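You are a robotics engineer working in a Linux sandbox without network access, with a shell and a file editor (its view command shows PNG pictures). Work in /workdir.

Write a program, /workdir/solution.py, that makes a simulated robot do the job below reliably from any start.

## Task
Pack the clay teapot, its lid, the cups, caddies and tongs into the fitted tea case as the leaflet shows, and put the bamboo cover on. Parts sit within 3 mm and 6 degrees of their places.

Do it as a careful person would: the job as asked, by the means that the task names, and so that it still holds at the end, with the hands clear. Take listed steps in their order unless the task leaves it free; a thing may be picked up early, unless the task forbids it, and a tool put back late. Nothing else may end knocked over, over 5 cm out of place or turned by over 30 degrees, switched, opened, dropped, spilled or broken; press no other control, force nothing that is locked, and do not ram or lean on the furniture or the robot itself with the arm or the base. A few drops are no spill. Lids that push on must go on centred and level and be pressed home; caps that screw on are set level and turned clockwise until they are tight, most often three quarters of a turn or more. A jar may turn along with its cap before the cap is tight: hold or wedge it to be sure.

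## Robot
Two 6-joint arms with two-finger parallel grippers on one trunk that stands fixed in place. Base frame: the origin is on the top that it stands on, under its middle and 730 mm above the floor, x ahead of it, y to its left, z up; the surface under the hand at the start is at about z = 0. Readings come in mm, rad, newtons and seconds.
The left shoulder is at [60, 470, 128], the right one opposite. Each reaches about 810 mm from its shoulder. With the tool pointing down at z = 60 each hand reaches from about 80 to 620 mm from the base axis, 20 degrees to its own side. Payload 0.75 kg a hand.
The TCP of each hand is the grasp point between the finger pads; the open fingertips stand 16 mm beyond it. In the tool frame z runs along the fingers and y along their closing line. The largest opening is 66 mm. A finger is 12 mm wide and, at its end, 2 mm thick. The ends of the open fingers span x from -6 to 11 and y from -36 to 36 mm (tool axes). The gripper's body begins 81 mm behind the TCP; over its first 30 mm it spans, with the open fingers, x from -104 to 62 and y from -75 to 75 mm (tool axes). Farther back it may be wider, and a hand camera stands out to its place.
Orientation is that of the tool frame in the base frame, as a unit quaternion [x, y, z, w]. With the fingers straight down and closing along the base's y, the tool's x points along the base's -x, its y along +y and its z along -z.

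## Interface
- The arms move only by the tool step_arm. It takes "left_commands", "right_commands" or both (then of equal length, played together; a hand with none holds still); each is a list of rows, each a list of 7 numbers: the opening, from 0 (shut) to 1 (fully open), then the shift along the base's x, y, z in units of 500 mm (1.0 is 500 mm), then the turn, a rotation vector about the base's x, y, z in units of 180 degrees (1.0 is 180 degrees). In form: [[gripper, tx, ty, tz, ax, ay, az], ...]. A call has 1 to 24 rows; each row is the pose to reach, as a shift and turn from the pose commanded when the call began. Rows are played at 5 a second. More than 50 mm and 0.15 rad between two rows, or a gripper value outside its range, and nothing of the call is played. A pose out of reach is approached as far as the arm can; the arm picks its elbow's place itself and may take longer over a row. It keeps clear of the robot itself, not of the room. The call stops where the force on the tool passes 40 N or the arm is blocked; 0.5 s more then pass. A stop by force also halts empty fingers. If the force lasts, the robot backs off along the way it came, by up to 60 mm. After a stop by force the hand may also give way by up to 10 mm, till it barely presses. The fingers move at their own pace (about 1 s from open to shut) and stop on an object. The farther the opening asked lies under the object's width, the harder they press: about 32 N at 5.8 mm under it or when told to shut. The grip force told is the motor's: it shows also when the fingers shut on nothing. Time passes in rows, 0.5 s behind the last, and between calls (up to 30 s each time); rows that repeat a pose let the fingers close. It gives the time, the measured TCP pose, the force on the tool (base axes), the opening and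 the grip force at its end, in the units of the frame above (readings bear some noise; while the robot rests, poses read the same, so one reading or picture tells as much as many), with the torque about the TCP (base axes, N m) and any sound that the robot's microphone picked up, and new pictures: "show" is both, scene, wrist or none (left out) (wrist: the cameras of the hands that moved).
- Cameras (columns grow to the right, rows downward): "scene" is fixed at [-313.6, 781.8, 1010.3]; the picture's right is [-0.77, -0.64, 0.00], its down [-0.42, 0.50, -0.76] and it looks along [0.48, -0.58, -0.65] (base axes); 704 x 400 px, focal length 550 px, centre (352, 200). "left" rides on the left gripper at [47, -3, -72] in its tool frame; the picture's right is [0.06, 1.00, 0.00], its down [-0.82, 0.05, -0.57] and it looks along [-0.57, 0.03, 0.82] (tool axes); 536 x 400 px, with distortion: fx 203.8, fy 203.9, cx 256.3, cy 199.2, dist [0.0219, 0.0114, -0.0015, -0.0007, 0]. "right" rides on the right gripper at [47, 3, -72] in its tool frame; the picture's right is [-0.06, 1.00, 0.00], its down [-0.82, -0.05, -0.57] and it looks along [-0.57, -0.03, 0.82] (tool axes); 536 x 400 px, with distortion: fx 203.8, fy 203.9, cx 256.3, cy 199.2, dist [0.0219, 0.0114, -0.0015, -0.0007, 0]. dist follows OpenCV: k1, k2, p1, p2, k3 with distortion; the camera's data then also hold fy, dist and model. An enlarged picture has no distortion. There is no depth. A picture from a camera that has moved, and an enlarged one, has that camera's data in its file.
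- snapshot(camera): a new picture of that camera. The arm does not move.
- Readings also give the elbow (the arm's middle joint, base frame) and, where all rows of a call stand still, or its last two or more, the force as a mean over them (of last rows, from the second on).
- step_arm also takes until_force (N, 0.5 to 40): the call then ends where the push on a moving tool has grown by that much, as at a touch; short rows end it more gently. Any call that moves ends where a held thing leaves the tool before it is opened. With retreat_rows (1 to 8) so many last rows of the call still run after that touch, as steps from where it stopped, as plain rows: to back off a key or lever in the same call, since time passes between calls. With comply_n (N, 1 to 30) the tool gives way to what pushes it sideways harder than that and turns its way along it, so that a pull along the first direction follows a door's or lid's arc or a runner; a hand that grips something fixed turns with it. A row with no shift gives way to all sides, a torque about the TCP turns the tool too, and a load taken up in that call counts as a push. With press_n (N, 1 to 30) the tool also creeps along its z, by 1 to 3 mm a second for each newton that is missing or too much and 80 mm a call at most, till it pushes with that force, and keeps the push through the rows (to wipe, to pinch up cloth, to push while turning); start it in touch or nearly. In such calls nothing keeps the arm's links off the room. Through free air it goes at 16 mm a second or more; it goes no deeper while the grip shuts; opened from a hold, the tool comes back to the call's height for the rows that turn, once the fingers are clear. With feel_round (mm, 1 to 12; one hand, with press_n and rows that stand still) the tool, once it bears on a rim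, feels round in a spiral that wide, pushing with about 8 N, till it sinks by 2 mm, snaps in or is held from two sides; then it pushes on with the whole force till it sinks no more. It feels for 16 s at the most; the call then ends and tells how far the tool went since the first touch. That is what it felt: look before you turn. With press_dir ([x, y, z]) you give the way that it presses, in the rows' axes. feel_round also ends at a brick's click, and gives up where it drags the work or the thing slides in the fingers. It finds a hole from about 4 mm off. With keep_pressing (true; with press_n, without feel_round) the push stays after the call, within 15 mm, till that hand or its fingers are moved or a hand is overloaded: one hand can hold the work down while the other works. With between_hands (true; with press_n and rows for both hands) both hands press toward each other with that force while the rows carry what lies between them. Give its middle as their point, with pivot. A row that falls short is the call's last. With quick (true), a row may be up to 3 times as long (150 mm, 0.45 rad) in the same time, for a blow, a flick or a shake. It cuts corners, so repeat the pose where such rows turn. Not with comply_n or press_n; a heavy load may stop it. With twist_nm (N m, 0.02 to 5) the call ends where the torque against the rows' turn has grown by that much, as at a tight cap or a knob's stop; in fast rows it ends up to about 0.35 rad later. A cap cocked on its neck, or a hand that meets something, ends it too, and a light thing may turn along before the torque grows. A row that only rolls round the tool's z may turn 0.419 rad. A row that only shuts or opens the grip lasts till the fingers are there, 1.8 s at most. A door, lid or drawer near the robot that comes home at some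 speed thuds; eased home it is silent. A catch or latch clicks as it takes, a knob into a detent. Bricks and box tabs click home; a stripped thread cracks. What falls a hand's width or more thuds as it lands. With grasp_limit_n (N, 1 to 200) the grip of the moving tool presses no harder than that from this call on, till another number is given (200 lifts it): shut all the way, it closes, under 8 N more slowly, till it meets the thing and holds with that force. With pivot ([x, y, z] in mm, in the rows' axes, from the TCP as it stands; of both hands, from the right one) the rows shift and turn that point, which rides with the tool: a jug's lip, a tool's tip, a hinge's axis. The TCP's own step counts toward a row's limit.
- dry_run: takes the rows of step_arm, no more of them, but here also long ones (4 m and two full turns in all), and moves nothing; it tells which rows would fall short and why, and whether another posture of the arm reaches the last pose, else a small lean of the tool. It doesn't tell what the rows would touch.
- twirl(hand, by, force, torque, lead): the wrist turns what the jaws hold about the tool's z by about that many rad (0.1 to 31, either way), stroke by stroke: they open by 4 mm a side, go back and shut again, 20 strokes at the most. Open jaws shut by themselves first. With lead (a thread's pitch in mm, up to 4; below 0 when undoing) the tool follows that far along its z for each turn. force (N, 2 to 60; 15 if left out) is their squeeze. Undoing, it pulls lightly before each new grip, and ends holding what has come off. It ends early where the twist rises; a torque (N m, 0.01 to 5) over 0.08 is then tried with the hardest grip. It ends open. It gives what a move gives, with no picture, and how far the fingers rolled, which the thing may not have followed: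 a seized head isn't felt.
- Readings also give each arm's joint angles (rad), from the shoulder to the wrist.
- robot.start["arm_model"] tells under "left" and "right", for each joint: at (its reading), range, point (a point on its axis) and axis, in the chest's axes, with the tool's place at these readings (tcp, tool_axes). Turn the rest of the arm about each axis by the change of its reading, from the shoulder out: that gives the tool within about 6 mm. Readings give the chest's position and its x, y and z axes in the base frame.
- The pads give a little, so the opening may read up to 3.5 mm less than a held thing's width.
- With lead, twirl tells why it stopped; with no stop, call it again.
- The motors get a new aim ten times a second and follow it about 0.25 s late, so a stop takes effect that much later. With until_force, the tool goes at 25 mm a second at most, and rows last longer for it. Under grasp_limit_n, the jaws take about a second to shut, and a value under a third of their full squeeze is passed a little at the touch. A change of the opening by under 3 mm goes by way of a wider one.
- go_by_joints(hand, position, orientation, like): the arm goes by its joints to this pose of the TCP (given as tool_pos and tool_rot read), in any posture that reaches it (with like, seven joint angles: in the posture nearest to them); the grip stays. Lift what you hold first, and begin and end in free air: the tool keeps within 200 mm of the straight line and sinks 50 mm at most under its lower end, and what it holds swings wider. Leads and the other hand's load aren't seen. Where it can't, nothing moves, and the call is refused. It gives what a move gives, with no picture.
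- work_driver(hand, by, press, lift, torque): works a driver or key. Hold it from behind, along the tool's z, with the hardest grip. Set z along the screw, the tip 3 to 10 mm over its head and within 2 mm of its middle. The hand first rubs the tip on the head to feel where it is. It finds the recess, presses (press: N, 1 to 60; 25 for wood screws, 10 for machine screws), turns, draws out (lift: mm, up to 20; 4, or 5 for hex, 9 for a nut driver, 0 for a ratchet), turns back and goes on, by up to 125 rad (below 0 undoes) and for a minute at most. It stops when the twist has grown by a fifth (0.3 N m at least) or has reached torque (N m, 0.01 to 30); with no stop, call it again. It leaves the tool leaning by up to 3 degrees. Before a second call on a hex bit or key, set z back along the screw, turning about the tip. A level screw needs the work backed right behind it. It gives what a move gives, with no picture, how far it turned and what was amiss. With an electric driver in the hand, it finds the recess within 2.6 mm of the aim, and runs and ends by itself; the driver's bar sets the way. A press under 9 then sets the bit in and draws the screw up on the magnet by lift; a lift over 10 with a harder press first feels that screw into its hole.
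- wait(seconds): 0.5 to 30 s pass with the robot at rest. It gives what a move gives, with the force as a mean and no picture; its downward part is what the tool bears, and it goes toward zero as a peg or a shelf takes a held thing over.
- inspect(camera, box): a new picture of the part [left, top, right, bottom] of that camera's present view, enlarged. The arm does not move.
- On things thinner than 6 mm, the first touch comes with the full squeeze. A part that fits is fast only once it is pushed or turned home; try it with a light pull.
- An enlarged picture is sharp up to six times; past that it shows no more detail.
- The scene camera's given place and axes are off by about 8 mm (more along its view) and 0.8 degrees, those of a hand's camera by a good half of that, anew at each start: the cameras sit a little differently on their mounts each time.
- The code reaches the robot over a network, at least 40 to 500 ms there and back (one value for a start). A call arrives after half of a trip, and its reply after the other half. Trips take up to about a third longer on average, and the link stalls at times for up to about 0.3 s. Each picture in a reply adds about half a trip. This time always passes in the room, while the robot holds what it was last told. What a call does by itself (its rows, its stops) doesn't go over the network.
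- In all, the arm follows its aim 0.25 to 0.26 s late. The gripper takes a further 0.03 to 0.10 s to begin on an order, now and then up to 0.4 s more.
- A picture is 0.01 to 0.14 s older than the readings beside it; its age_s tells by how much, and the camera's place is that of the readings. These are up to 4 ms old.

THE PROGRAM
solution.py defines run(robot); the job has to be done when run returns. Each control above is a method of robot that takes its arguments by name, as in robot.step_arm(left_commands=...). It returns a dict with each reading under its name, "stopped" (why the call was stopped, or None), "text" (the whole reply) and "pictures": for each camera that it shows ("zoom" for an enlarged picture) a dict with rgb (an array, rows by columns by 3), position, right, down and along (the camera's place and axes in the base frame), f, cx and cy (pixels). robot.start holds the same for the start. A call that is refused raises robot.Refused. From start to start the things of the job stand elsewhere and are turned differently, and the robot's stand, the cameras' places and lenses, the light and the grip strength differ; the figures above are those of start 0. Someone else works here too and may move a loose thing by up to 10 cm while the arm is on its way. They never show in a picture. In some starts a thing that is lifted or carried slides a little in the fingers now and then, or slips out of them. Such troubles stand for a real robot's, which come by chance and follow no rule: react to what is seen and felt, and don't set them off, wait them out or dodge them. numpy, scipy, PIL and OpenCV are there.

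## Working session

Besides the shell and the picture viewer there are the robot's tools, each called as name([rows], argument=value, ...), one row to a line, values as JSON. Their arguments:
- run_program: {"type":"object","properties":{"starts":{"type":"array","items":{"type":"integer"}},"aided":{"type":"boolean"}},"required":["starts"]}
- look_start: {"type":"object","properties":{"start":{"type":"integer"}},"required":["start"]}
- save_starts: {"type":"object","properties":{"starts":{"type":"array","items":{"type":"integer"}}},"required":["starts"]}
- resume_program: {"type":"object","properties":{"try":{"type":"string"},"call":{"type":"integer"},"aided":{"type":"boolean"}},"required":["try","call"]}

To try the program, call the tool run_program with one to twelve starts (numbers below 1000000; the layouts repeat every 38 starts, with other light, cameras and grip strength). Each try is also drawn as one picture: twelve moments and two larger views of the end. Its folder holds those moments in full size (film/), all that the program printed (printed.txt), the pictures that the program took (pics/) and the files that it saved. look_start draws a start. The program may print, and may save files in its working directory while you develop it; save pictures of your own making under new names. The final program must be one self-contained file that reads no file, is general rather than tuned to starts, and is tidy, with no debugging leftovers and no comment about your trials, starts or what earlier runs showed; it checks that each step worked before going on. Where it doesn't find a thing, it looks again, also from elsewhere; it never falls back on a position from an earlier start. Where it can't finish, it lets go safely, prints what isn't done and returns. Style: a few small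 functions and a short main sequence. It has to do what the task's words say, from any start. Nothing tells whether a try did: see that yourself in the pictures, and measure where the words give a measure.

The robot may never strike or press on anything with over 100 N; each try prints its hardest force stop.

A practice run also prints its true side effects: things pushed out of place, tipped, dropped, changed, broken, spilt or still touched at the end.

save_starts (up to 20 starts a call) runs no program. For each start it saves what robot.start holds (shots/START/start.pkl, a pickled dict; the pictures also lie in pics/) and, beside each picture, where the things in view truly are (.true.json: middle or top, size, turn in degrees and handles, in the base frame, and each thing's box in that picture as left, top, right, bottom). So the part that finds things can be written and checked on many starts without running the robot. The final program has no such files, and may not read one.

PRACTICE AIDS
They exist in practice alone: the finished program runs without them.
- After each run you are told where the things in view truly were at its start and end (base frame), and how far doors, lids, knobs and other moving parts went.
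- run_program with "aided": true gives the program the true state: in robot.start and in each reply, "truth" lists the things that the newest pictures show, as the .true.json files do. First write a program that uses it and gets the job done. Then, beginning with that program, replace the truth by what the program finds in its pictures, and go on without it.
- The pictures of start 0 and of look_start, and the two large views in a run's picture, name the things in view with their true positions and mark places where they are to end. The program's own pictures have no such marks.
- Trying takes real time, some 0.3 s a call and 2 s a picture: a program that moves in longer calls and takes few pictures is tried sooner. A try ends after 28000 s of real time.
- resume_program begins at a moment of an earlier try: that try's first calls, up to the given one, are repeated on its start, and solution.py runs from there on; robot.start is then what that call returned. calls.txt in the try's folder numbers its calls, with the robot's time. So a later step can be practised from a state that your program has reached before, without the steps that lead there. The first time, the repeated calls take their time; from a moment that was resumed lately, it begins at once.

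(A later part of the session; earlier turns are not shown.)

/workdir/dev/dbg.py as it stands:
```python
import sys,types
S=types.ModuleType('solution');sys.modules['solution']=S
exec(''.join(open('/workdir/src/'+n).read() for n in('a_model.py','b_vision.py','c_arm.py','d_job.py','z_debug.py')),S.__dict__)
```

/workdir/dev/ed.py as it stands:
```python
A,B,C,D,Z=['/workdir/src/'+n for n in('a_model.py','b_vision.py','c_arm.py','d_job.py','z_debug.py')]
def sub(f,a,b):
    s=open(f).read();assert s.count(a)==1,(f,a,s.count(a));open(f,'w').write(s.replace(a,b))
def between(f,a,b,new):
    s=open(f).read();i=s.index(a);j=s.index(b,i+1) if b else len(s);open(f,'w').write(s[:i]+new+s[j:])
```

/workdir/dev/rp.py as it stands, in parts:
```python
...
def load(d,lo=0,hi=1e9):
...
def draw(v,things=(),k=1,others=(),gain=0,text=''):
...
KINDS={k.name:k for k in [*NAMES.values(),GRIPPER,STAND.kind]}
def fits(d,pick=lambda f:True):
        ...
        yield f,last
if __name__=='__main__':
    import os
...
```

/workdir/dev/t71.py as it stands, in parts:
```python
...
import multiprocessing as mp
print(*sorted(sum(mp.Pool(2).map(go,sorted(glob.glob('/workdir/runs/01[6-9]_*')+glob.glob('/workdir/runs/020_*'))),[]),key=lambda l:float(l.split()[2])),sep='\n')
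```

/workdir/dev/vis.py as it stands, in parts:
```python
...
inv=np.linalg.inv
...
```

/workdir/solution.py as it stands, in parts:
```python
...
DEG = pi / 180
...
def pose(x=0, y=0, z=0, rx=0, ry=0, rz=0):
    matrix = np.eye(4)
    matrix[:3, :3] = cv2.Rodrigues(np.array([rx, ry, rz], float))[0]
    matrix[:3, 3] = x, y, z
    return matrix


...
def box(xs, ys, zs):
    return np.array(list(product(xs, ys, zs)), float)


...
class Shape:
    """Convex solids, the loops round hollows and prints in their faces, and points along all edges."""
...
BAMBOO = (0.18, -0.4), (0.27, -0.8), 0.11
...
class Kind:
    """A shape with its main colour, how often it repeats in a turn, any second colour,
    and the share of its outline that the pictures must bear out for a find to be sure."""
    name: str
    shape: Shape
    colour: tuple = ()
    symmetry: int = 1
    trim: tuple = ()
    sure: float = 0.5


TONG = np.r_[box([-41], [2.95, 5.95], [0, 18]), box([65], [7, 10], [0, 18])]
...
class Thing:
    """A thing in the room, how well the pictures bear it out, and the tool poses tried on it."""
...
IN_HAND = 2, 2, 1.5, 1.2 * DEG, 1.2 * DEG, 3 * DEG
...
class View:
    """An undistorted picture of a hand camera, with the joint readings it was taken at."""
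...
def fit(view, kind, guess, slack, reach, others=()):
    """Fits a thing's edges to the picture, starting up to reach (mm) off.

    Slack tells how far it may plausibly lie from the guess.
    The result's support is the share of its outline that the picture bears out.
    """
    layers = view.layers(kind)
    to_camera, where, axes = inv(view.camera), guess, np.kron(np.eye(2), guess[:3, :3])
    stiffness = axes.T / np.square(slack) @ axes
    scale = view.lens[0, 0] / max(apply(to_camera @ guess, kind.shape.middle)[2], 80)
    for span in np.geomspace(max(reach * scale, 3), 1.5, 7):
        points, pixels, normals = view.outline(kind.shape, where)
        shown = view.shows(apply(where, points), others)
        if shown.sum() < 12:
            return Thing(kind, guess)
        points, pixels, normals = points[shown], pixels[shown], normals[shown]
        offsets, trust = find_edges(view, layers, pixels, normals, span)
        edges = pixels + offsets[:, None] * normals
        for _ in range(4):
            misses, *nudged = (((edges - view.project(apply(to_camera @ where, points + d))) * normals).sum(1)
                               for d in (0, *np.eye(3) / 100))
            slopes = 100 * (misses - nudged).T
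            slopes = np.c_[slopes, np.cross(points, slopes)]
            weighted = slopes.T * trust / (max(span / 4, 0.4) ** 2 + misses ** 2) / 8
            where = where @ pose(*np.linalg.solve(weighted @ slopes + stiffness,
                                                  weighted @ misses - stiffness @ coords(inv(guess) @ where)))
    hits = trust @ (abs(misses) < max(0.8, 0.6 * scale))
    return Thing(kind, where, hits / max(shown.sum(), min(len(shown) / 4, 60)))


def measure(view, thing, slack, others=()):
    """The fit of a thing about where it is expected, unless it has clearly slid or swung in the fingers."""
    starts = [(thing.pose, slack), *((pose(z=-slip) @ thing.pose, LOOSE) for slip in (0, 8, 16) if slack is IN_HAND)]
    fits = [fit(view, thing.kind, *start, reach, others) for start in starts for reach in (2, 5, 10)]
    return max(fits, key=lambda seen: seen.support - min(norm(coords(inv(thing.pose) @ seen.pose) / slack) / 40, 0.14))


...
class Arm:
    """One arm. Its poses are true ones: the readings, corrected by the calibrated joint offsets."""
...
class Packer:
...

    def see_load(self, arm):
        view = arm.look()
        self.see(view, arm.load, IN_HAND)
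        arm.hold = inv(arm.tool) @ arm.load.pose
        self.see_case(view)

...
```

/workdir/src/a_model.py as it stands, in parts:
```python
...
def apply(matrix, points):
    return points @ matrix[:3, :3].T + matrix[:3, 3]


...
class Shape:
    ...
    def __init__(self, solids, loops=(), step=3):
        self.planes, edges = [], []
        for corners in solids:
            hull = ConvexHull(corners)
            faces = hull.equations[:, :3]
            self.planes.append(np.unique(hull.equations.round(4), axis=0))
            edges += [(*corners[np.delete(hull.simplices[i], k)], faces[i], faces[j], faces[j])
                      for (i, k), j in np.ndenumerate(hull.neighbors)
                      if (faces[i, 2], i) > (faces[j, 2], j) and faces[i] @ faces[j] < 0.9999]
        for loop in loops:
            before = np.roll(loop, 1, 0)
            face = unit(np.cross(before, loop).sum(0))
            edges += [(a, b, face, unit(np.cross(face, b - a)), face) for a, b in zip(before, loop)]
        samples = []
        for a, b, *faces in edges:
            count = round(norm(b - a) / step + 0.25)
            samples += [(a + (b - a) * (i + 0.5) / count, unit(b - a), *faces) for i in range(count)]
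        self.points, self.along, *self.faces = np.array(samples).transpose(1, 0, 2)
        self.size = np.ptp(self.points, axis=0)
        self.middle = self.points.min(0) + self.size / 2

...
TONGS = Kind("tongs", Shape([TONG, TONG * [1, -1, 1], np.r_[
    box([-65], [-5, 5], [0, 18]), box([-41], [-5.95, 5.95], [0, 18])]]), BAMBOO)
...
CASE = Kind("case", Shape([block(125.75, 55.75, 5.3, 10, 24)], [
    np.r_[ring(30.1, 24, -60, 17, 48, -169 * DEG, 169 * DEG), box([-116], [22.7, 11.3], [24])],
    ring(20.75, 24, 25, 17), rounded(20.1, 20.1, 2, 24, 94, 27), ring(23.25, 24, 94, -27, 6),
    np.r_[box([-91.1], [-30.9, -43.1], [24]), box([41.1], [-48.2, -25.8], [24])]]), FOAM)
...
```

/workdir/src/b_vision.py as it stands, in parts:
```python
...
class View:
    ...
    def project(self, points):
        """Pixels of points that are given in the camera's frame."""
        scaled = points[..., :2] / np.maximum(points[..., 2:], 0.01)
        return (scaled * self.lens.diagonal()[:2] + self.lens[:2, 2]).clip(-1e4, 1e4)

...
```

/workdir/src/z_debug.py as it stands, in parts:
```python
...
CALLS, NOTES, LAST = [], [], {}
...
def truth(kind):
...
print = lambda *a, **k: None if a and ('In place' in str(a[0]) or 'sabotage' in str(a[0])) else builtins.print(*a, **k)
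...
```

```bash
cd /workdir; grep -v "misses\|FOUND c\|upright\|see case\|glide" runs/052_start205/notes.txt | cut -c1-190 | sed -n 8,150p
```

```text
88 PLAN tongs left lean -20.00 [-0.97  0.43  1.71  0.34  1.18 -2.18] [-0.99  0.77  1.03 -0.22  1.05  0.66]
91  see tongs 0.73 (-0.2 0.4 0.4 | 0.4 0.0 -0.0)
93  see tongs 0.62 (-0.5 0.3 -0.5 | 0.2 0.0 -0.0)
95  see tongs 0.75 (-0.1 0.0 0.3 | -0.3 0.1 0.0)
97   shut 16.20
98 WRONG 3.00
102  see tongs 0.66 (1.2 0.1 2.1 | -0.1 -0.2 -0.9) miss (1.8 0.4 49.9 | 0.0 -0.4 -1.3) TRUE(3.3 0.0 50.0 tilt 1)
104  see tongs 0.64 (0.1 0.1 0.2 | 0.5 -0.6 -0.1) miss (0.9 1.2 43.4 | 0.6 -0.8 -0.5) TRUE(1.3 0.0 44.0 tilt 0)
106  see tongs 0.65 (-0.0 -0.1 -0.0 | -0.5 0.3 0.1) miss (0.4 0.6 24.4 | -0.3 0.1 -0.0) TRUE(2.3 0.0 25.0 tilt 0)
108  see tongs 0.68 (-0.2 -0.1 0.0 | -0.3 -0.1 0.0) miss (1.0 -0.4 14.5 | -0.3 -0.4 -0.1) TRUE(2.3 -1.0 15.0 tilt 0)
114  see tongs 0.72 (1.9 0.0 -0.3 | -0.4 -4.3 -0.4) miss (0.5 0.3 3.6 | -0.5 -3.8 -0.1) TRUE(1.3 0.0 4.0 tilt 4)
118 CHECK tongs 0.73 (3.2 1.1 2.9 | 3.0 -3.3 -0.1) miss (3.2 1.1 2.9 | 3.0 -3.3 -0.1) TRUE(4.3 1.0 4.0 tilt 4)
121 CHECK tongs 0.72 (0.8 -0.9 0.9 | -3.7 -0.5 0.2) miss (4.0 0.1 3.8 | -0.7 -3.8 0.0) TRUE(4.3 1.0 4.0 tilt 4)
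121 RIDES True 8.80 TRUE(4.3 1.0 4.0 tilt 4)
121 TROUBLE it does not sit right ['lenient_pack', 'pack', 'bring', 'check']
125 PLAN tongs right lean -10.00 [ 0.84  0.41  1.64  0.2   0.91 -0.85] [ 0.85  0.44  1.59  0.14  0.98 -0.8 ]
130  see tongs 0.89 (-0.2 0.1 1.6 | -0.1 1.3 -0.3)
132  see tongs 0.90 (-0.1 -0.1 1.6 | 0.5 -0.4 0.1)
134  see tongs 0.87 (0.8 0.2 -0.5 | 2.0 -0.7 -0.1)
136   shut 13.00
137 WRONG -3.00
140  see tongs 0.77 (-0.7 -0.1 1.1 | 3.1 0.0 0.2) miss (0.0 2.0 51.0 | 3.4 -0.2 0.3) TRUE(0.3 1.0 47.0 tilt 1)
142  see tongs 0.74 (-0.0 0.1 0.2 | 0.5 -0.2 0.0) miss (-0.4 0.5 42.8 | 0.9 -0.0 -0.1) TRUE(0.3 0.0 41.0 tilt 4)
144  see tongs 0.74 (-0.1 0.0 0.5 | 0.1 -0.1 0.0) miss (-1.0 -0.5 25.5 | 0.3 0.3 -0.3) TRUE(0.3 0.0 22.0 tilt 5)
146  see tongs 0.75 (-0.1 0.1 0.3 | 0.3 -0.0 -0.1) miss (-1.0 -0.8 16.5 | 0.1 0.2 -0.0) TRUE(0.3 -1.0 13.0 tilt 5)
152  see tongs 0.69 (0.3 0.3 1.6 | -0.8 0.2 0.2) miss (1.7 -1.3 6.1 | -1.3 -0.3 0.1) TRUE(1.3 -1.0 8.0 tilt 5)
156 CHECK tongs 0.78 (1.9 4.8 -1.0 | -0.4 -0.0 -0.3) miss (1.9 4.8 -1.0 | -0.4 -0.0 -0.3) TRUE(-0.7 2.0 6.0 tilt 25)
156 TROUBLE it does not sit right ['lenient_pack', 'pack', 'bring', 'check']
168 FOUND tongs 0.45 [350. -74.  25.] tilt 0 TRUE [358. -77.  31.] 25
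208 FOUND tongs 0.45 [350. -74.  25.] tilt 0 TRUE [358. -77.  31.] 25
217 FOUND tongs 0.43 [350. -77.  25.] tilt 0 TRUE [358. -77.  31.] 25
217 FOUND tongs 0.36 [ -81. -156.   10.] tilt 89
226 FOUND tongs 0.22 [370. 301.  34.] tilt 89 TRUE [358. -77.  31.] 25
226 FOUND tongs 0.35 [-84. 310.  10.] tilt 89
239 FOUND tongs 0.23 [225. 131.  54.] tilt 44 TRUE [358. -77.  31.] 25
239 FOUND tongs 0.40 [-82. 297.  10.] tilt 89
239 PLAN tongs
239 TROUBLE no hand can reach it ['lenient_pack', 'pack', 'bring', 'stage']
249 FOUND tongs 0.45 [-88. -77.  35.] tilt 89 TRUE [358. -77.  31.] 25
287 FOUND tongs 0.50 [ 265. -115.   34.] tilt 89 TRUE [358. -77.  31.] 25
296 FOUND tongs 0.39 [353. -73.  26.] tilt 0 TRUE [358. -77.  31.] 25
296 FOUND tongs 0.40 [ -81. -154.   10.] tilt 89 TRUE [358. -77.  31.] 25
305 FOUND tongs 0.27 [ -80. -150.   10.] tilt 89 TRUE [358. -77.  31.] 25
305 FOUND tongs 0.34 [353. -73.  26.] tilt 0 TRUE [358. -77.  31.] 25
315 FOUND tongs 0.43 [351. -74.  26.] tilt 0 TRUE [358. -77.  31.] 25
316 PLAN tongs right lean -10.00 [ 0.87  0.43  1.6   0.13  0.99 -0.76] [ 0.85  0.44  1.58  0.13  1.   -0.79]
319  see tongs 0.87 (3.3 -1.6 -5.1 | 0.3 0.9 0.1)
321  see tongs 0.89 (-1.0 0.9 -1.1 | 2.6 2.2 -0.0)
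323  see tongs 0.87 (-2.2 1.2 -2.9 | 3.1 4.8 0.1)
325   shut 13.70
326 WRONG 0
329  see tongs 0.69 (-5.2 -1.3 12.8 | -1.6 -1.2 0.1) miss (-7.1 -1.0 60.4 | -1.5 -0.8 0.1) TRUE(-6.7 -2.0 61.0 tilt 5)
331  see tongs 0.69 (-0.1 -0.1 1.1 | -0.2 -0.8 -0.1) miss (-0.6 1.4 43.9 | -0.0 -0.8 0.2) TRUE(0.3 1.0 44.0 tilt 4)
333  see tongs 0.72 (0.1 0.0 0.4 | 0.1 -0.7 -0.0) miss (-0.7 0.2 24.6 | 0.0 -0.5 0.2) TRUE(-0.7 0.0 24.0 tilt 3)
335  see tongs 0.81 (-0.5 1.1 2.1 | 4.8 -1.3 -0.1) miss (-2.0 2.6 15.1 | 5.1 -1.0 0.1) TRUE(-0.7 1.0 13.0 tilt 2)
341  see tongs 0.80 (-0.1 0.5 3.1 | 1.4 0.7 -0.5) miss (1.3 0.1 9.8 | 1.0 0.2 -0.4) TRUE(2.3 -1.0 7.0 tilt 5)
343  see tongs 0.76 (0.0 -0.1 0.2 | -0.2 -0.1 0.0) miss (0.3 -1.3 32.6 | 0.8 0.1 -0.7) TRUE(1.3 -3.0 30.0 tilt 5)
345  see tongs 0.72 (0.0 -0.1 -0.1 | -0.2 -0.0 -0.0) miss (-1.7 2.4 41.3 | 0.1 0.6 -0.0) TRUE(-0.7 1.0 39.0 tilt 6)
347  see tongs 0.75 (0.0 0.0 0.1 | 0.1 0.0 -0.0) miss (-1.6 2.1 19.9 | 0.5 0.8 0.3) TRUE(-0.7 1.0 17.0 tilt 5)
349  see tongs 0.77 (0.0 0.0 -0.1 | 0.1 -0.0 -0.0) miss (-1.4 1.0 12.0 | 0.3 0.3 -0.3) TRUE(-0.7 0.0 9.0 tilt 5)
354  see tongs 0.76 (0.0 0.1 -0.0 | 0.2 0.1 0.0) miss (0.6 -0.1 9.8 | -0.1 -0.3 -0.1) TRUE(1.3 -1.0 7.0 tilt 6)
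356  see tongs 0.70 (-0.0 -0.1 0.3 | -0.3 -0.1 -0.0) miss (2.1 0.1 34.9 | -0.4 -0.5 0.1) TRUE(3.3 -1.0 32.0 tilt 6)
358  see tongs 0.71 (-0.0 0.1 0.2 | 0.1 0.0 -0.0) miss (0.1 -0.0 44.7 | 0.2 -0.2 -0.0) TRUE(1.3 -2.0 42.0 tilt 5)
360  see tongs 0.76 (0.1 -0.1 -0.3 | -0.0 0.3 -0.0) miss (-2.6 -1.5 17.9 | 0.2 0.7 -0.1) TRUE(-1.7 -2.0 14.0 tilt 6)
362  see tongs 0.79 (0.0 0.0 0.1 | 0.2 -0.2 -0.1) miss (-1.0 -0.1 10.9 | 0.4 0.2 0.1) TRUE(0.3 -1.0 8.0 tilt 5)
367  see tongs 0.78 (-0.1 0.0 0.1 | 0.2 0.0 -0.2) miss (1.0 -2.2 10.1 | -0.3 -0.4 -0.3) TRUE(1.3 -3.0 7.0 tilt 6)
369  see tongs 0.74 (-0.0 -0.1 0.3 | 0.0 -0.0 -0.1) miss (1.2 -1.1 36.9 | -0.1 -0.5 -0.2) TRUE(1.3 -2.0 33.0 tilt 6)
371  see tongs 0.74 (-0.0 -0.1 -0.2 | -0.3 0.1 0.0) miss (0.4 0.0 44.6 | -0.3 -0.1 0.1) TRUE(0.3 -1.0 42.0 tilt 6)
373  see tongs 0.76 (0.1 0.0 -0.3 | -0.1 0.2 0.0) miss (0.6 0.9 18.9 | 0.1 0.6 0.1) TRUE(0.3 0.0 16.0 tilt 5)
375  see tongs 0.77 (-0.1 0.1 -0.2 | 0.3 0.3 -0.1) miss (0.4 1.5 11.5 | 0.6 0.9 0.0) TRUE(0.3 0.0 9.0 tilt 5)
380  see tongs 0.78 (0.0 -0.0 -0.4 | -0.1 0.2 0.1) miss (0.9 -0.1 9.5 | -0.4 -0.1 -0.0) TRUE(1.3 -1.0 7.0 tilt 6)
382  see tongs 0.71 (0.1 -0.0 0.2 | -0.3 0.3 0.1) miss (1.2 -0.3 35.8 | -0.9 0.1 -0.0) TRUE(0.3 -2.0 34.0 tilt 6)
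384  see tongs 0.71 (-0.0 -0.1 -0.1 | -0.1 -0.4 -0.1) miss (-0.9 0.6 46.1 | -0.1 -0.3 0.1) TRUE(-0.7 -1.0 44.0 tilt 5)
386  see tongs 0.74 (-0.2 0.0 0.1 | 0.1 0.0 0.0) miss (-2.0 -0.4 18.1 | 0.4 0.3 -0.2) TRUE(-1.7 -1.0 15.0 tilt 5)
388  see tongs 0.76 (0.3 0.0 -0.4 | 0.1 -0.2 0.1) miss (-0.8 -1.7 15.0 | -0.1 -0.1 0.2) TRUE(-0.7 -3.0 13.0 tilt 5)
393  see tongs 0.79 (-0.1 -0.0 0.4 | -0.0 -0.2 0.0) miss (-1.0 -0.7 9.7 | -0.5 -0.5 -0.1) TRUE(-0.7 -2.0 7.0 tilt 6)
394 TROUBLE it does not go in ['pack', 'bring', 'wrong_insert', 'insert']
394 SETDOWN right [350. 194.   0.] tilt 0.00 tool 9.53
394 TROUBLE there is no free way ['back_off', 'set_down', 'travel', 'route']
421 FOUND tongs 0.41 [356. -78.  33.] tilt 90 TRUE [356. -76.  28.] 58
461 FOUND tongs 0.35 [ -80. -161.   10.] tilt 89 TRUE [356. -76.  28.] 58
470 FOUND tongs 0.25 [ -81. -102.   10.] tilt 89 TRUE [356. -76.  28.] 58
470 FOUND tongs 0.32 [ 261. -137.   34.] tilt 89 TRUE [356. -76.  28.] 58
480 FOUND tongs 0.30 [ 320. -175.   10.] tilt 89 TRUE [356. -76.  28.] 58
480 FOUND tongs 0.28 [ 552. -313.   34.] tilt 89 TRUE [356. -76.  28.] 58
490 FOUND tongs 0.31 [ 559. -329.   34.] tilt 89 TRUE [356. -76.  28.] 58
490 FOUND tongs 0.31 [523. 225.  34.] tilt 89 TRUE [356. -76.  28.] 58
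490 TROUBLE the tongs cannot be found ['run', 'lenient_pack', 'pack', 'relocate']
```

```bash
cd /workdir/dev; cat > t81.py <<'EOF'
import dbg
from rp import *
import sys
ims=[]
for a in sys.argv[2:]:
    d,n=a.split(':');n=int(n)
    for f,v in fits('/workdir/runs/'+d,lambda f:f['kind']=='tongs' and f['i']==n):
        k=4;uv=v.project(apply(inv(v.camera),f['T'].points));c=(uv.min(0)+uv.max(0))/2
        for T in ([],[f['T']]):
            im=draw(v,T,k)
            im=np.uint8(255*(im/255)**0.8)
            im=cv2.getRectSubPix(im,(260,1000),tuple(map(float,c*k)));cv2.putText(im,a[-7:],(4,16),0,.55,(0,255,255),1);ims.append(im)
cv2.imwrite(sys.argv[1],np.hstack(ims))
EOF
python t81.py a.png 052_start200:91 052_start200:105 052_start205:144
```

```text
(no output)
```

View /workdir/dev/a.png

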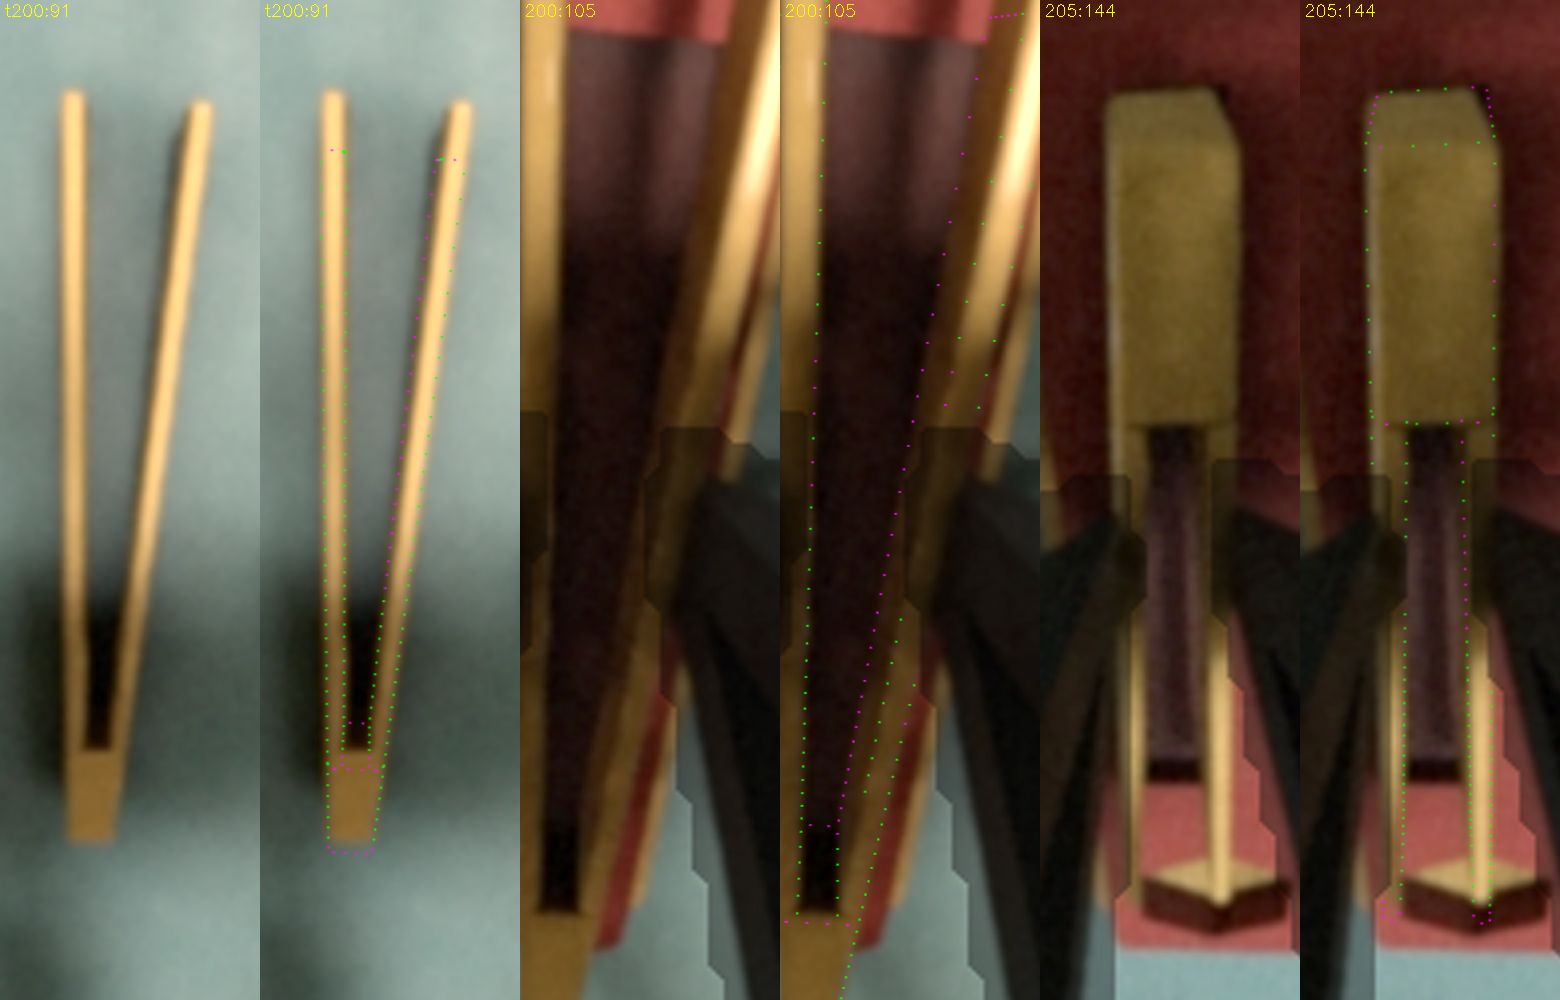

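```bash
cd /workdir/dev; ls -d ../runs/*/fits.pkl | awk -F/ '{print substr($3,1,3)}' | uniq -c | tr '\n' ' '; python - <<'EOF'
from ed import *
sub(A,"count = round(norm(b - a) / step + 0.25)","count = round(norm((b - a) / step) + 0.25)")
EOF
cat > t82.py <<'EOF'
"cache of the tongs' fits"
import dbg
from rp import *
def go(d):
    out=[]
    try:
        for f,v in fits(d,lambda f:f['kind']=='tongs' and 'seat' in f):
            LAST['truth']=v.truth;t,c=truth(TONGS),truth(CASE)
            tr=(apply(inv(c[0].pose),t[0].centre),t[0].support) if t and c else None
            out.append(dict(i=f['i'],by=f['by'],guess=f['guess'],pose=f['pose'],slack=f['slack'],others=f['others'],case=f['case'],seat=f['seat'],true=tr,support=f['support'],
              pic={k:v.pic[k] for k in('f','fy','cx','cy','rgb','dist')},offsets=f['offsets'],mount=f['mount'],tint=f['tint'],joints=v.joints,opening=v.arm.opening,side=v.arm.side))
        F=pickle.load(open(d+'/fits.pkl','rb'))
        for o in out:
            for f in F:
                if f['i']==o['i'] and f['kind']=='case':o['case']=f['pose']
    except Exception as e: builtins.print(d,e)
    return d.split('/')[-1],out
import multiprocessing as mp,builtins
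D=[d[:-9] for d in sorted(glob.glob('/workdir/runs/*/fits.pkl')) if d.split('/')[-2][:3]>='012']
R_={k:v for k,v in mp.Pool(2).map(go,D,1) if v}
pickle.dump(R_,open('tongs.pkl','wb'));builtins.print({k[:3]+k[9:]:len(v) for k,v in R_.items()})
EOF
time python t82.py
```

```text
      1 005       3 009       8 010      12 012      12 013       8 014      12 015      12 016      12 017      12 018      12 019      10 020       6 052 {'01242': 8, '01245': 8, '01249': 16, '01250': 7, '01251': 8, '01253': 8, '01261': 20, '01264': 8, '01265': 16, '01270': 19, '01272': 8, '013100': 11, '01315': 9, '01345': 9, '01350': 9, '01355': 9, '0137': 9, '01370': 12, '01387': 9, '01390': 11, '01392': 9, '01394': 9, '01397': 9, '014101': 8, '014102': 12, '014103': 9, '014106': 12, '014109': 12, '014110': 9, '015104': 9, '015107': 2, '015111': 9, '015112': 9, '015113': 14, '015114': 9, '015116': 9, '015117': 1, '015118': 9, '015119': 3, '015120': 9, '015122': 9, '016123': 9, '016125': 9, '016126': 13, '016127': 9, '016128': 9, '016130': 9, '016132': 16, '016133': 9, '016135': 9, '016137': 11, '016138': 9, '016139': 11, '017140': 9, '017141': 38, '017142': 11, '017143': 9, '017144': 9, '017145': 9, '017146': 9, '017147': 9, '017148': 9, '017149': 9, '017150': 9, '017151': 11, '018152': 9, '018153': 14, '018154': 9, '018155': 41, '018156': 9, '018157': 9, '018158': 9, '018159': 9, '018160': 9, '018161': 9, '018162': 11, '018163': 9, '019164': 7, '019165': 9, '019166': 9, '019167': 9, '019168': 9, '019169': 9, '019170': 9, '019171': 9, '019172': 9, '019173': 14, '019174': 9, '019175': 9, '020176': 12, '020177': 9, '020178': 12, '020179': 9, '020181': 12, '020182': 14, '020183': 12, '020184': 3, '020185': 12, '020187': 38, '052195': 29, '052197': 30, '052200': 14, '052203': 30, '052205': 47, '052208':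 35}
real	0m30.073s
user	0m46.616s
sys	0m6.516s
```

```bash
cd /workdir; md5sum solution.py; cd dev; cat > t83.py <<'EOF'
"replays the chains of tongs fits with variants of the model"
import dbg,builtins,multiprocessing as mp,types
from rp import *
print=builtins.print
cv2.setNumThreads(0)
D=pickle.load(open('tongs.pkl','rb'))
def view(o):
    a=Arm.__new__(Arm);a.shoulder=np.array([60,470*(1 if o['side']=='left' else -1),128]);a.offsets,a.mount,a.tint,a.joints,a.opening=o['offsets'],o['mount'],o['tint'],o['joints'],o['opening']
    return View(a,o['pic'])
SOL=[TONG,TONG*[1,-1,1],np.r_[box([-65],[-5,5],[0,18]),box([-41],[-5.95,5.95],[0,18])]]
def kind(step):return Kind('tongs',Shape(SOL,step=np.array(step)),BAMBOO)
VAR={}
def chain(k):
    out={n:[] for n in VAR};delta={n:pose() for n in VAR};n_in=0
    for o in D[k][:(100 if k.startswith('052') else 9)]:
        st='check' if 'check' in o['by'] else 'hand' if 'see_load' in o['by'] else 'take'
        if 'rides' in o['by']:st='side'
        n_in=n_in+1 if st=='hand' else 0
        if n_in>5:continue
        v=view(o);O=[Thing(KINDS[n],p) for n,p in o['others'] if n in KINDS and norm(p[:3,3]-o['pose'][:3,3])<130]
        for n,(K,meas) in VAR.items():
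            g=o['guess']@(pose() if st=='check' else delta[n]);sl=IN_HAND if st in('hand','check') else o['slack']
            t=meas(v,Thing(K,g),sl,O,st);delta[n]=inv(o['pose'])@t.pose
            if o['true'] is None or o['support']<0.3:delta[n]=pose();continue
            rel=inv(o['case'])@t.pose;e=rel[:3,:3].T@(apply(rel,np.array([0,0,9.]))-o['true'][0])
            if norm(e)>14:delta[n]=pose();continue
            out[n].append((k,o['i'],st,(inv(t.pose)@v.camera)[0,3]>-22,t.support,*e,np.arccos(min(1,rel[2,2]))/DEG-o['true'][1],n_in))
    return out
def report(keys):
    res=mp.Pool(2).map(chain,keys,1)
    for n in VAR:
        rows=sum((r[n] for r in res),[]);print('==',n)
        for st in('take','hand','check','side'):
            for near in(False,True):
                r=[x for x in rows if x[2]==st and x[3]==near]
                if not r:continue
                a=np.array([x[4:9] for x in r]);bad=sorted({x[0][1:3]+'_'+x[0][9:] for x in r if abs(x[5])>2.2 or abs(x[8])>3})
                print('%5s tipsnear %d n %3d sup %.2f min %.2f | x %5.2f±%.2f y %5.2f±%.2f z %5.2f±%.2f tilt %5.2f±%.2f'%(st,near,len(a),a[:,0].mean(),a[:,0].min(),*np.c_[a[:,1:].mean(0),a[:,1:].std(0)].ravel()),*bad)
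    return res
plain=lambda v,t,s,O,st:S.measure.__closure__[[c for c in range(len(S.measure.__closure__)) if getattr(S.measure.__closure__[c].cell_contents,'__name__','')=='measure'][0]].cell_contents(v,t,s,O)
if __name__=='__main__':
    for s in(3,(3,0.7,1.5),(3,0.4,1)):VAR[str(s)]=kind(s),plain
    report([k for k in D if k>='017'])
EOF
time OMP_NUM_THREADS=1 OPENBLAS_NUM_THREADS=1 python t83.py
```

```text
3e63a9ea07a1eb922e8980d3fe9429c8  solution.py
== 3
 take tipsnear 0 n  99 sup 0.88 min 0.62 | x  0.84±2.02 y  0.31±0.79 z -0.16±2.22 tilt -3.99±26.66 17_141 17_142 17_146 18_159 19_165 20_181 20_183 20_184 52_195 52_197 52_200 52_203 52_205 52_208
 take tipsnear 1 n 112 sup 0.76 min 0.60 | x -0.90±1.97 y  0.02±0.93 z  0.14±1.28 tilt  0.43±0.54 17_142 17_144 17_148 18_155 18_160 19_175 20_182 52_200 52_208
 hand tipsnear 0 n 140 sup 0.83 min 0.63 | x  0.24±0.56 y  0.03±0.40 z -0.01±0.91 tilt -4.33±25.63 19_172 20_183 52_197 52_203 52_205 52_208
 hand tipsnear 1 n 146 sup 0.74 min 0.61 | x -0.70±0.95 y  0.11±0.45 z -0.40±0.48 tilt -0.07±0.50 52_200
check tipsnear 0 n  24 sup 0.91 min 0.78 | x  0.47±0.98 y  0.18±0.68 z -1.03±1.78 tilt -1.19±5.19 52_197 52_205 52_208
check tipsnear 1 n  21 sup 0.76 min 0.70 | x -0.88±1.85 y -0.23±0.34 z -0.53±1.03 tilt  1.03±1.24 19_175 52_200
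 side tipsnear 1 n  13 sup 0.70 min 0.56 | x -0.36±2.82 y  0.26±0.51 z -0.25±0.37 tilt  0.10±0.62 52_200 52_203 52_208
== (3, 0.7, 1.5)
 take tipsnear 0 n  99 sup 0.84 min 0.67 | x  0.91±1.80 y  0.28±0.76 z  0.40±1.95 tilt -3.83±26.68 17_142 17_146 18_159 20_181 20_183 20_184 52_195 52_197 52_200 52_203 52_205 52_208
 take tipsnear 1 n 112 sup 0.76 min 0.60 | x -0.65±1.80 y  0.02±0.93 z -0.05±1.30 tilt  0.50±0.51 17_142 17_144 18_155 18_160 19_175 20_182 52_200 52_208
 hand tipsnear 0 n 140 sup 0.78 min 0.44 | x  0.26±0.64 y  0.02±0.41 z  0.05±1.49 tilt -4.20±25.60 20_183 52_197 52_205
 hand tipsnear 1 n 146 sup 0.72 min 0.58 | x -0.44±0.50 y  0.11±0.45 z -0.49±0.47 tilt -0.04±0.50
check tipsnear 0 n  23 sup 0.86 min 0.79 | x  0.28±0.65 y  0.06±0.39 z -0.35±1.23 tilt  0.31±1.47 52_208
check tipsnear 1 n  21 sup 0.73 min 0.65 | x -0.73±1.73 y -0.20±0.37 z -0.92±1.13 tilt  0.96±0.88 52_200 52_205
 side tipsnear 1 n  13 sup 0.68 min 0.50 | x -0.51±1.93 y  0.56±0.69 z -0.65±0.21 tilt  0.10±0.68 52_200
== (3, 0.4, 1)
 take tipsnear 0 n  99 sup 0.82 min 0.64 | x  0.76±1.80 y  0.28±0.75 z  0.34±2.50 tilt -4.01±26.60 17_142 17_146 18_159 20_181 20_183 20_184 52_195 52_197 52_200 52_203 52_205 52_208
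 take tipsnear 1 n 112 sup 0.76 min 0.60 | x -0.72±1.80 y  0.02±0.93 z -0.24±1.33 tilt  0.58±0.47 17_142 17_144 18_155 18_160 19_175 20_182 52_200 52_208
 hand tipsnear 0 n 140 sup 0.77 min 0.60 | x  0.14±0.57 y -0.02±0.36 z  0.50±0.90 tilt -4.10±25.68 20_183 52_197 52_205
 hand tipsnear 1 n 146 sup 0.72 min 0.59 | x -0.48±0.51 y  0.11±0.45 z -0.66±0.50 tilt  0.07±0.56 52_205
check tipsnear 0 n  24 sup 0.83 min 0.62 | x  0.33±0.88 y  0.16±0.65 z -0.63±2.22 tilt -0.54±4.70 52_205 52_208
check tipsnear 1 n  21 sup 0.71 min 0.60 | x -0.64±1.32 y -0.20±0.36 z -1.03±0.85 tilt  0.92±1.10 52_200 52_205
 side tipsnear 1 n  13 sup 0.67 min 0.44 | x -0.47±1.85 y  0.56±0.71 z -0.68±0.22 tilt  0.04±0.63 52_200
real	2m32.382s
user	4m48.095s
sys	0m1.225s
```

```bash
cd /workdir/dev; python - <<'EOF'
import pickle
s,C=pickle.load(open('../runs/052_start200/log.pkl','rb'));last=None
for i,(n,k,r) in enumerate(C):
    if isinstance(r,str):continue
    if 129<=i<=135:print(i+1,n,r.get('left_grip_width'),r.get('left_gripper_force'),r.get('stopped'))
    t={x['name']:(x['centre'],x['yaw']) for x in r.get('truth') or [] if x['name'] in('fitted tea case',)}
    if t and t!=last and r.get('pictures'):print(i+1,t);last=t
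EOF
for d in ../runs/01[6-9]_* ../runs/020_* ../runs/052_*; do grep -h -m1 -A12 "PLAN tongs [lr]" $d/notes.txt | grep -h "PLAN\|shut" | awk '/PLAN/{printf "%s:", $6} /shut/{printf "%s  ", $3}'; done; echo; grep -h shut ../runs/052_*/notes.txt | awk '{printf "%s ", $3}'
```

```text
7 {'fitted tea case': ([315.0, 0.0, 12.0], -90.0)}
130 step_arm 48.0 0.1 None
131 snapshot None None None
132 step_arm 39.6 0.2 None
133 step_arm 23.2 9.3 None
134 step_arm 65.4 0.1 None
135 step_arm 66.0 0.0 None
136 go_by_joints 66.0 0.1 None
139 {'fitted tea case': ([331.0, 0.0, 12.0], -95.0)}
-10.00:13.00  -20.00:16.00  -0.00:12.90  -10.00:13.20  -0.00:16.20  -10.00:12.80  -0.00:16.30  -10.00:16.30  -10.00:16.20  -30.00:-10.00:-10.00:16.10  -20.00:-10.00:-20.00:15.90  -10.00:12.90  -0.00:-0.00:-10.00:12.90  -20.00:16.20  -10.00:16.00  -0.00:12.80  -10.00:16.40  -10.00:16.40  -10.00:16.30  -20.00:13.30  -0.00:-10.00:-10.00:16.30  -20.00:16.30  -10.00:13.00  -0.00:19.00  -20.00:-10.00:16.20  -10.00:13.00  -10.00:13.20  -10.00:12.90  -10.00:16.30  -10.00:12.90  -0.00:-20.00:-10.00:16.30  10.00:13.00  -10.00:13.30  -0.00:16.20  -20.00:16.10  -10.00:13.00  -10.00:13.20  -0.00:12.90  -10.00:16.40  -10.00:13.30  -10.00:16.20  -10.00:13.00  -30.00:16.30  -10.00:16.40  -20.00:16.40  -20.00:16.00  -10.00:13.00  -10.00:13.10  -20.00:16.10  -10.00:16.00  -0.00:13.00  -10.00:16.20  -10.00:16.40  -10.00:13.20  -10.00:12.90  -0.00:16.00  -10.00:12.90  -20.00:16.20  -0.00:13.10  
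13.20 13.20 16.20 12.90 12.90 16.30 16.00 12.90 13.50 16.20 16.20 13.00 13.70 13.10 12.80 16.60 
```

```bash
cd /workdir; md5sum solution.py; cd dev; python - <<'EOF'
from ed import *
sub(B,'''    stiffness = axes.T / np.square(slack) @ axes
''','''    stiffness = axes.T / np.square(slack) @ axes + np.diag([0, 0, 0, kind.roll ** -2, 0, 0])
''')
sub(A,'''    """A shape with its main colour, how often it repeats in a turn, any second colour,
    and the share of its outline that the pictures must bear out for a find to be sure."""
''','''    """A shape with its main colour, how often it repeats in a turn, any second colour, the share of its outline
    that the pictures must bear out for a find to be sure, and how far a fit may roll it about its length."""
''')
sub(A,'''    sure: float = 0.5
''','''    sure: float = 0.5
    roll: float = np.inf
''')
EOF
cat > t84.py <<'EOF'
from t83 import *
def kind2(step,roll,a=65,b=65):
    T=np.r_[box([-41],[2.95,5.95],[0,18]),box([b],[7,10],[0,18])]
    return Kind('tongs',Shape([T,T*[1,-1,1],np.r_[box([-a],[-5,5],[0,18]),box([-41],[-5.95,5.95],[0,18])]],step=np.array(step)),BAMBOO,roll=roll*DEG)
for a in(((3,.7,1.5),.1,64.8,64.5),((3,.5,3),.1,64.8,64.5),((4,.5,2),.1,64.8,64.5)):VAR[str(a)]=kind2(*a),plain
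pickle.dump(report([k for k in D if k>='017' and k[-3:]!='183']),open('res84.pkl','wb'))
EOF
time OMP_NUM_THREADS=1 OPENBLAS_NUM_THREADS=1 python t84.py
```

```text
3e63a9ea07a1eb922e8980d3fe9429c8  solution.py
== ((3, 0.7, 1.5), 0.1, 64.8, 64.5)
 take tipsnear 0 n  96 sup 0.80 min 0.51 | x  0.76±1.93 y  0.17±0.75 z  0.25±2.64 tilt -0.05±3.33 17_142 17_146 18_159 20_184 52_195 52_197 52_200 52_205 52_208
 take tipsnear 1 n 109 sup 0.75 min 0.58 | x -0.19±1.90 y  0.07±0.93 z  0.23±1.30 tilt  0.39±0.64 17_142 18_155 18_156 20_178 20_182 52_200
 hand tipsnear 0 n 137 sup 0.73 min 0.39 | x  0.11±1.10 y -0.35±0.89 z  0.47±1.07 tilt  1.54±3.96 20_181 52_195 52_203 52_208
 hand tipsnear 1 n 146 sup 0.71 min 0.52 | x -0.14±0.90 y  0.13±0.46 z -0.55±0.59 tilt  0.38±1.29 20_178 52_200 52_208
check tipsnear 0 n  24 sup 0.83 min 0.63 | x  0.44±0.98 y  0.15±0.67 z -1.05±2.27 tilt -1.50±5.17 17_143 52_195 52_197 52_203 52_205 52_208
check tipsnear 1 n  21 sup 0.70 min 0.58 | x -0.27±1.43 y -0.16±0.35 z -0.64±0.89 tilt  0.30±0.87 52_200
 side tipsnear 1 n  13 sup 0.68 min 0.49 | x -0.32±1.85 y  0.01±0.42 z -0.15±0.16 tilt -0.26±0.33 52_200
== ((3, 0.5, 3), 0.1, 64.8, 64.5)
 take tipsnear 0 n  96 sup 0.79 min 0.54 | x  0.96±1.97 y  0.17±0.75 z  0.45±2.39 tilt  0.39±3.87 17_142 17_146 18_159 20_181 20_184 52_195 52_200 52_203 52_205 52_208
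 take tipsnear 1 n 109 sup 0.75 min 0.60 | x -0.12±1.88 y  0.07±0.93 z  0.28±1.29 tilt  0.38±0.65 17_142 18_155 18_156 20_178 20_182 52_200
 hand tipsnear 0 n 137 sup 0.73 min 0.45 | x -0.12±0.74 y -0.45±1.07 z  0.95±1.77 tilt  1.51±3.76 20_181 52_195 52_203 52_205 52_208
 hand tipsnear 1 n 146 sup 0.72 min 0.53 | x  0.10±0.52 y  0.16±0.47 z -0.41±0.48 tilt  0.40±1.25 20_178 52_208
check tipsnear 0 n  24 sup 0.83 min 0.61 | x  0.45±1.12 y  0.13±0.66 z -0.74±2.32 tilt -1.09±5.19 17_143 19_169 52_197 52_203 52_205 52_208
check tipsnear 1 n  21 sup 0.69 min 0.60 | x -0.07±1.51 y -0.16±0.35 z -0.46±0.95 tilt  0.17±0.80 52_200
 side tipsnear 1 n  13 sup 0.72 min 0.51 | x -0.28±1.86 y -0.04±0.40 z -0.10±0.16 tilt -0.21±0.33 52_200
== ((4, 0.5, 2), 0.1, 64.8, 64.5)
 take tipsnear 0 n  96 sup 0.79 min 0.52 | x  0.89±1.54 y  0.14±0.75 z  0.88±1.97 tilt  0.06±3.57 17_142 17_146 18_159 20_181 20_184 52_195 52_205 52_208
 take tipsnear 1 n 109 sup 0.75 min 0.61 | x -0.22±1.87 y  0.06±0.93 z  0.12±1.30 tilt  0.43±0.65 17_142 18_155 18_156 20_182 52_200
 hand tipsnear 0 n 137 sup 0.72 min 0.32 | x  0.20±1.31 y -0.38±1.08 z  0.49±2.64 tilt  1.63±3.91 20_181 52_195 52_203 52_205 52_208
 hand tipsnear 1 n 146 sup 0.71 min 0.54 | x -0.07±0.65 y  0.13±0.45 z -0.62±0.59 tilt  0.46±1.30 20_178 52_200 52_208
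check tipsnear 0 n  24 sup 0.80 min 0.56 | x  0.39±1.13 y  0.14±0.66 z -0.76±2.28 tilt -1.24±5.20 17_143 52_195 52_197 52_205 52_208
check tipsnear 1 n  21 sup 0.70 min 0.60 | x -0.15±1.21 y -0.17±0.35 z -0.74±1.30 tilt  0.32±0.68 52_200
 side tipsnear 1 n  13 sup 0.71 min 0.68 | x  0.21±0.39 y -0.01±0.42 z -0.13±0.17 tilt -0.21±0.34
real	2m28.265s
user	4m37.362s
sys	0m1.334s
```

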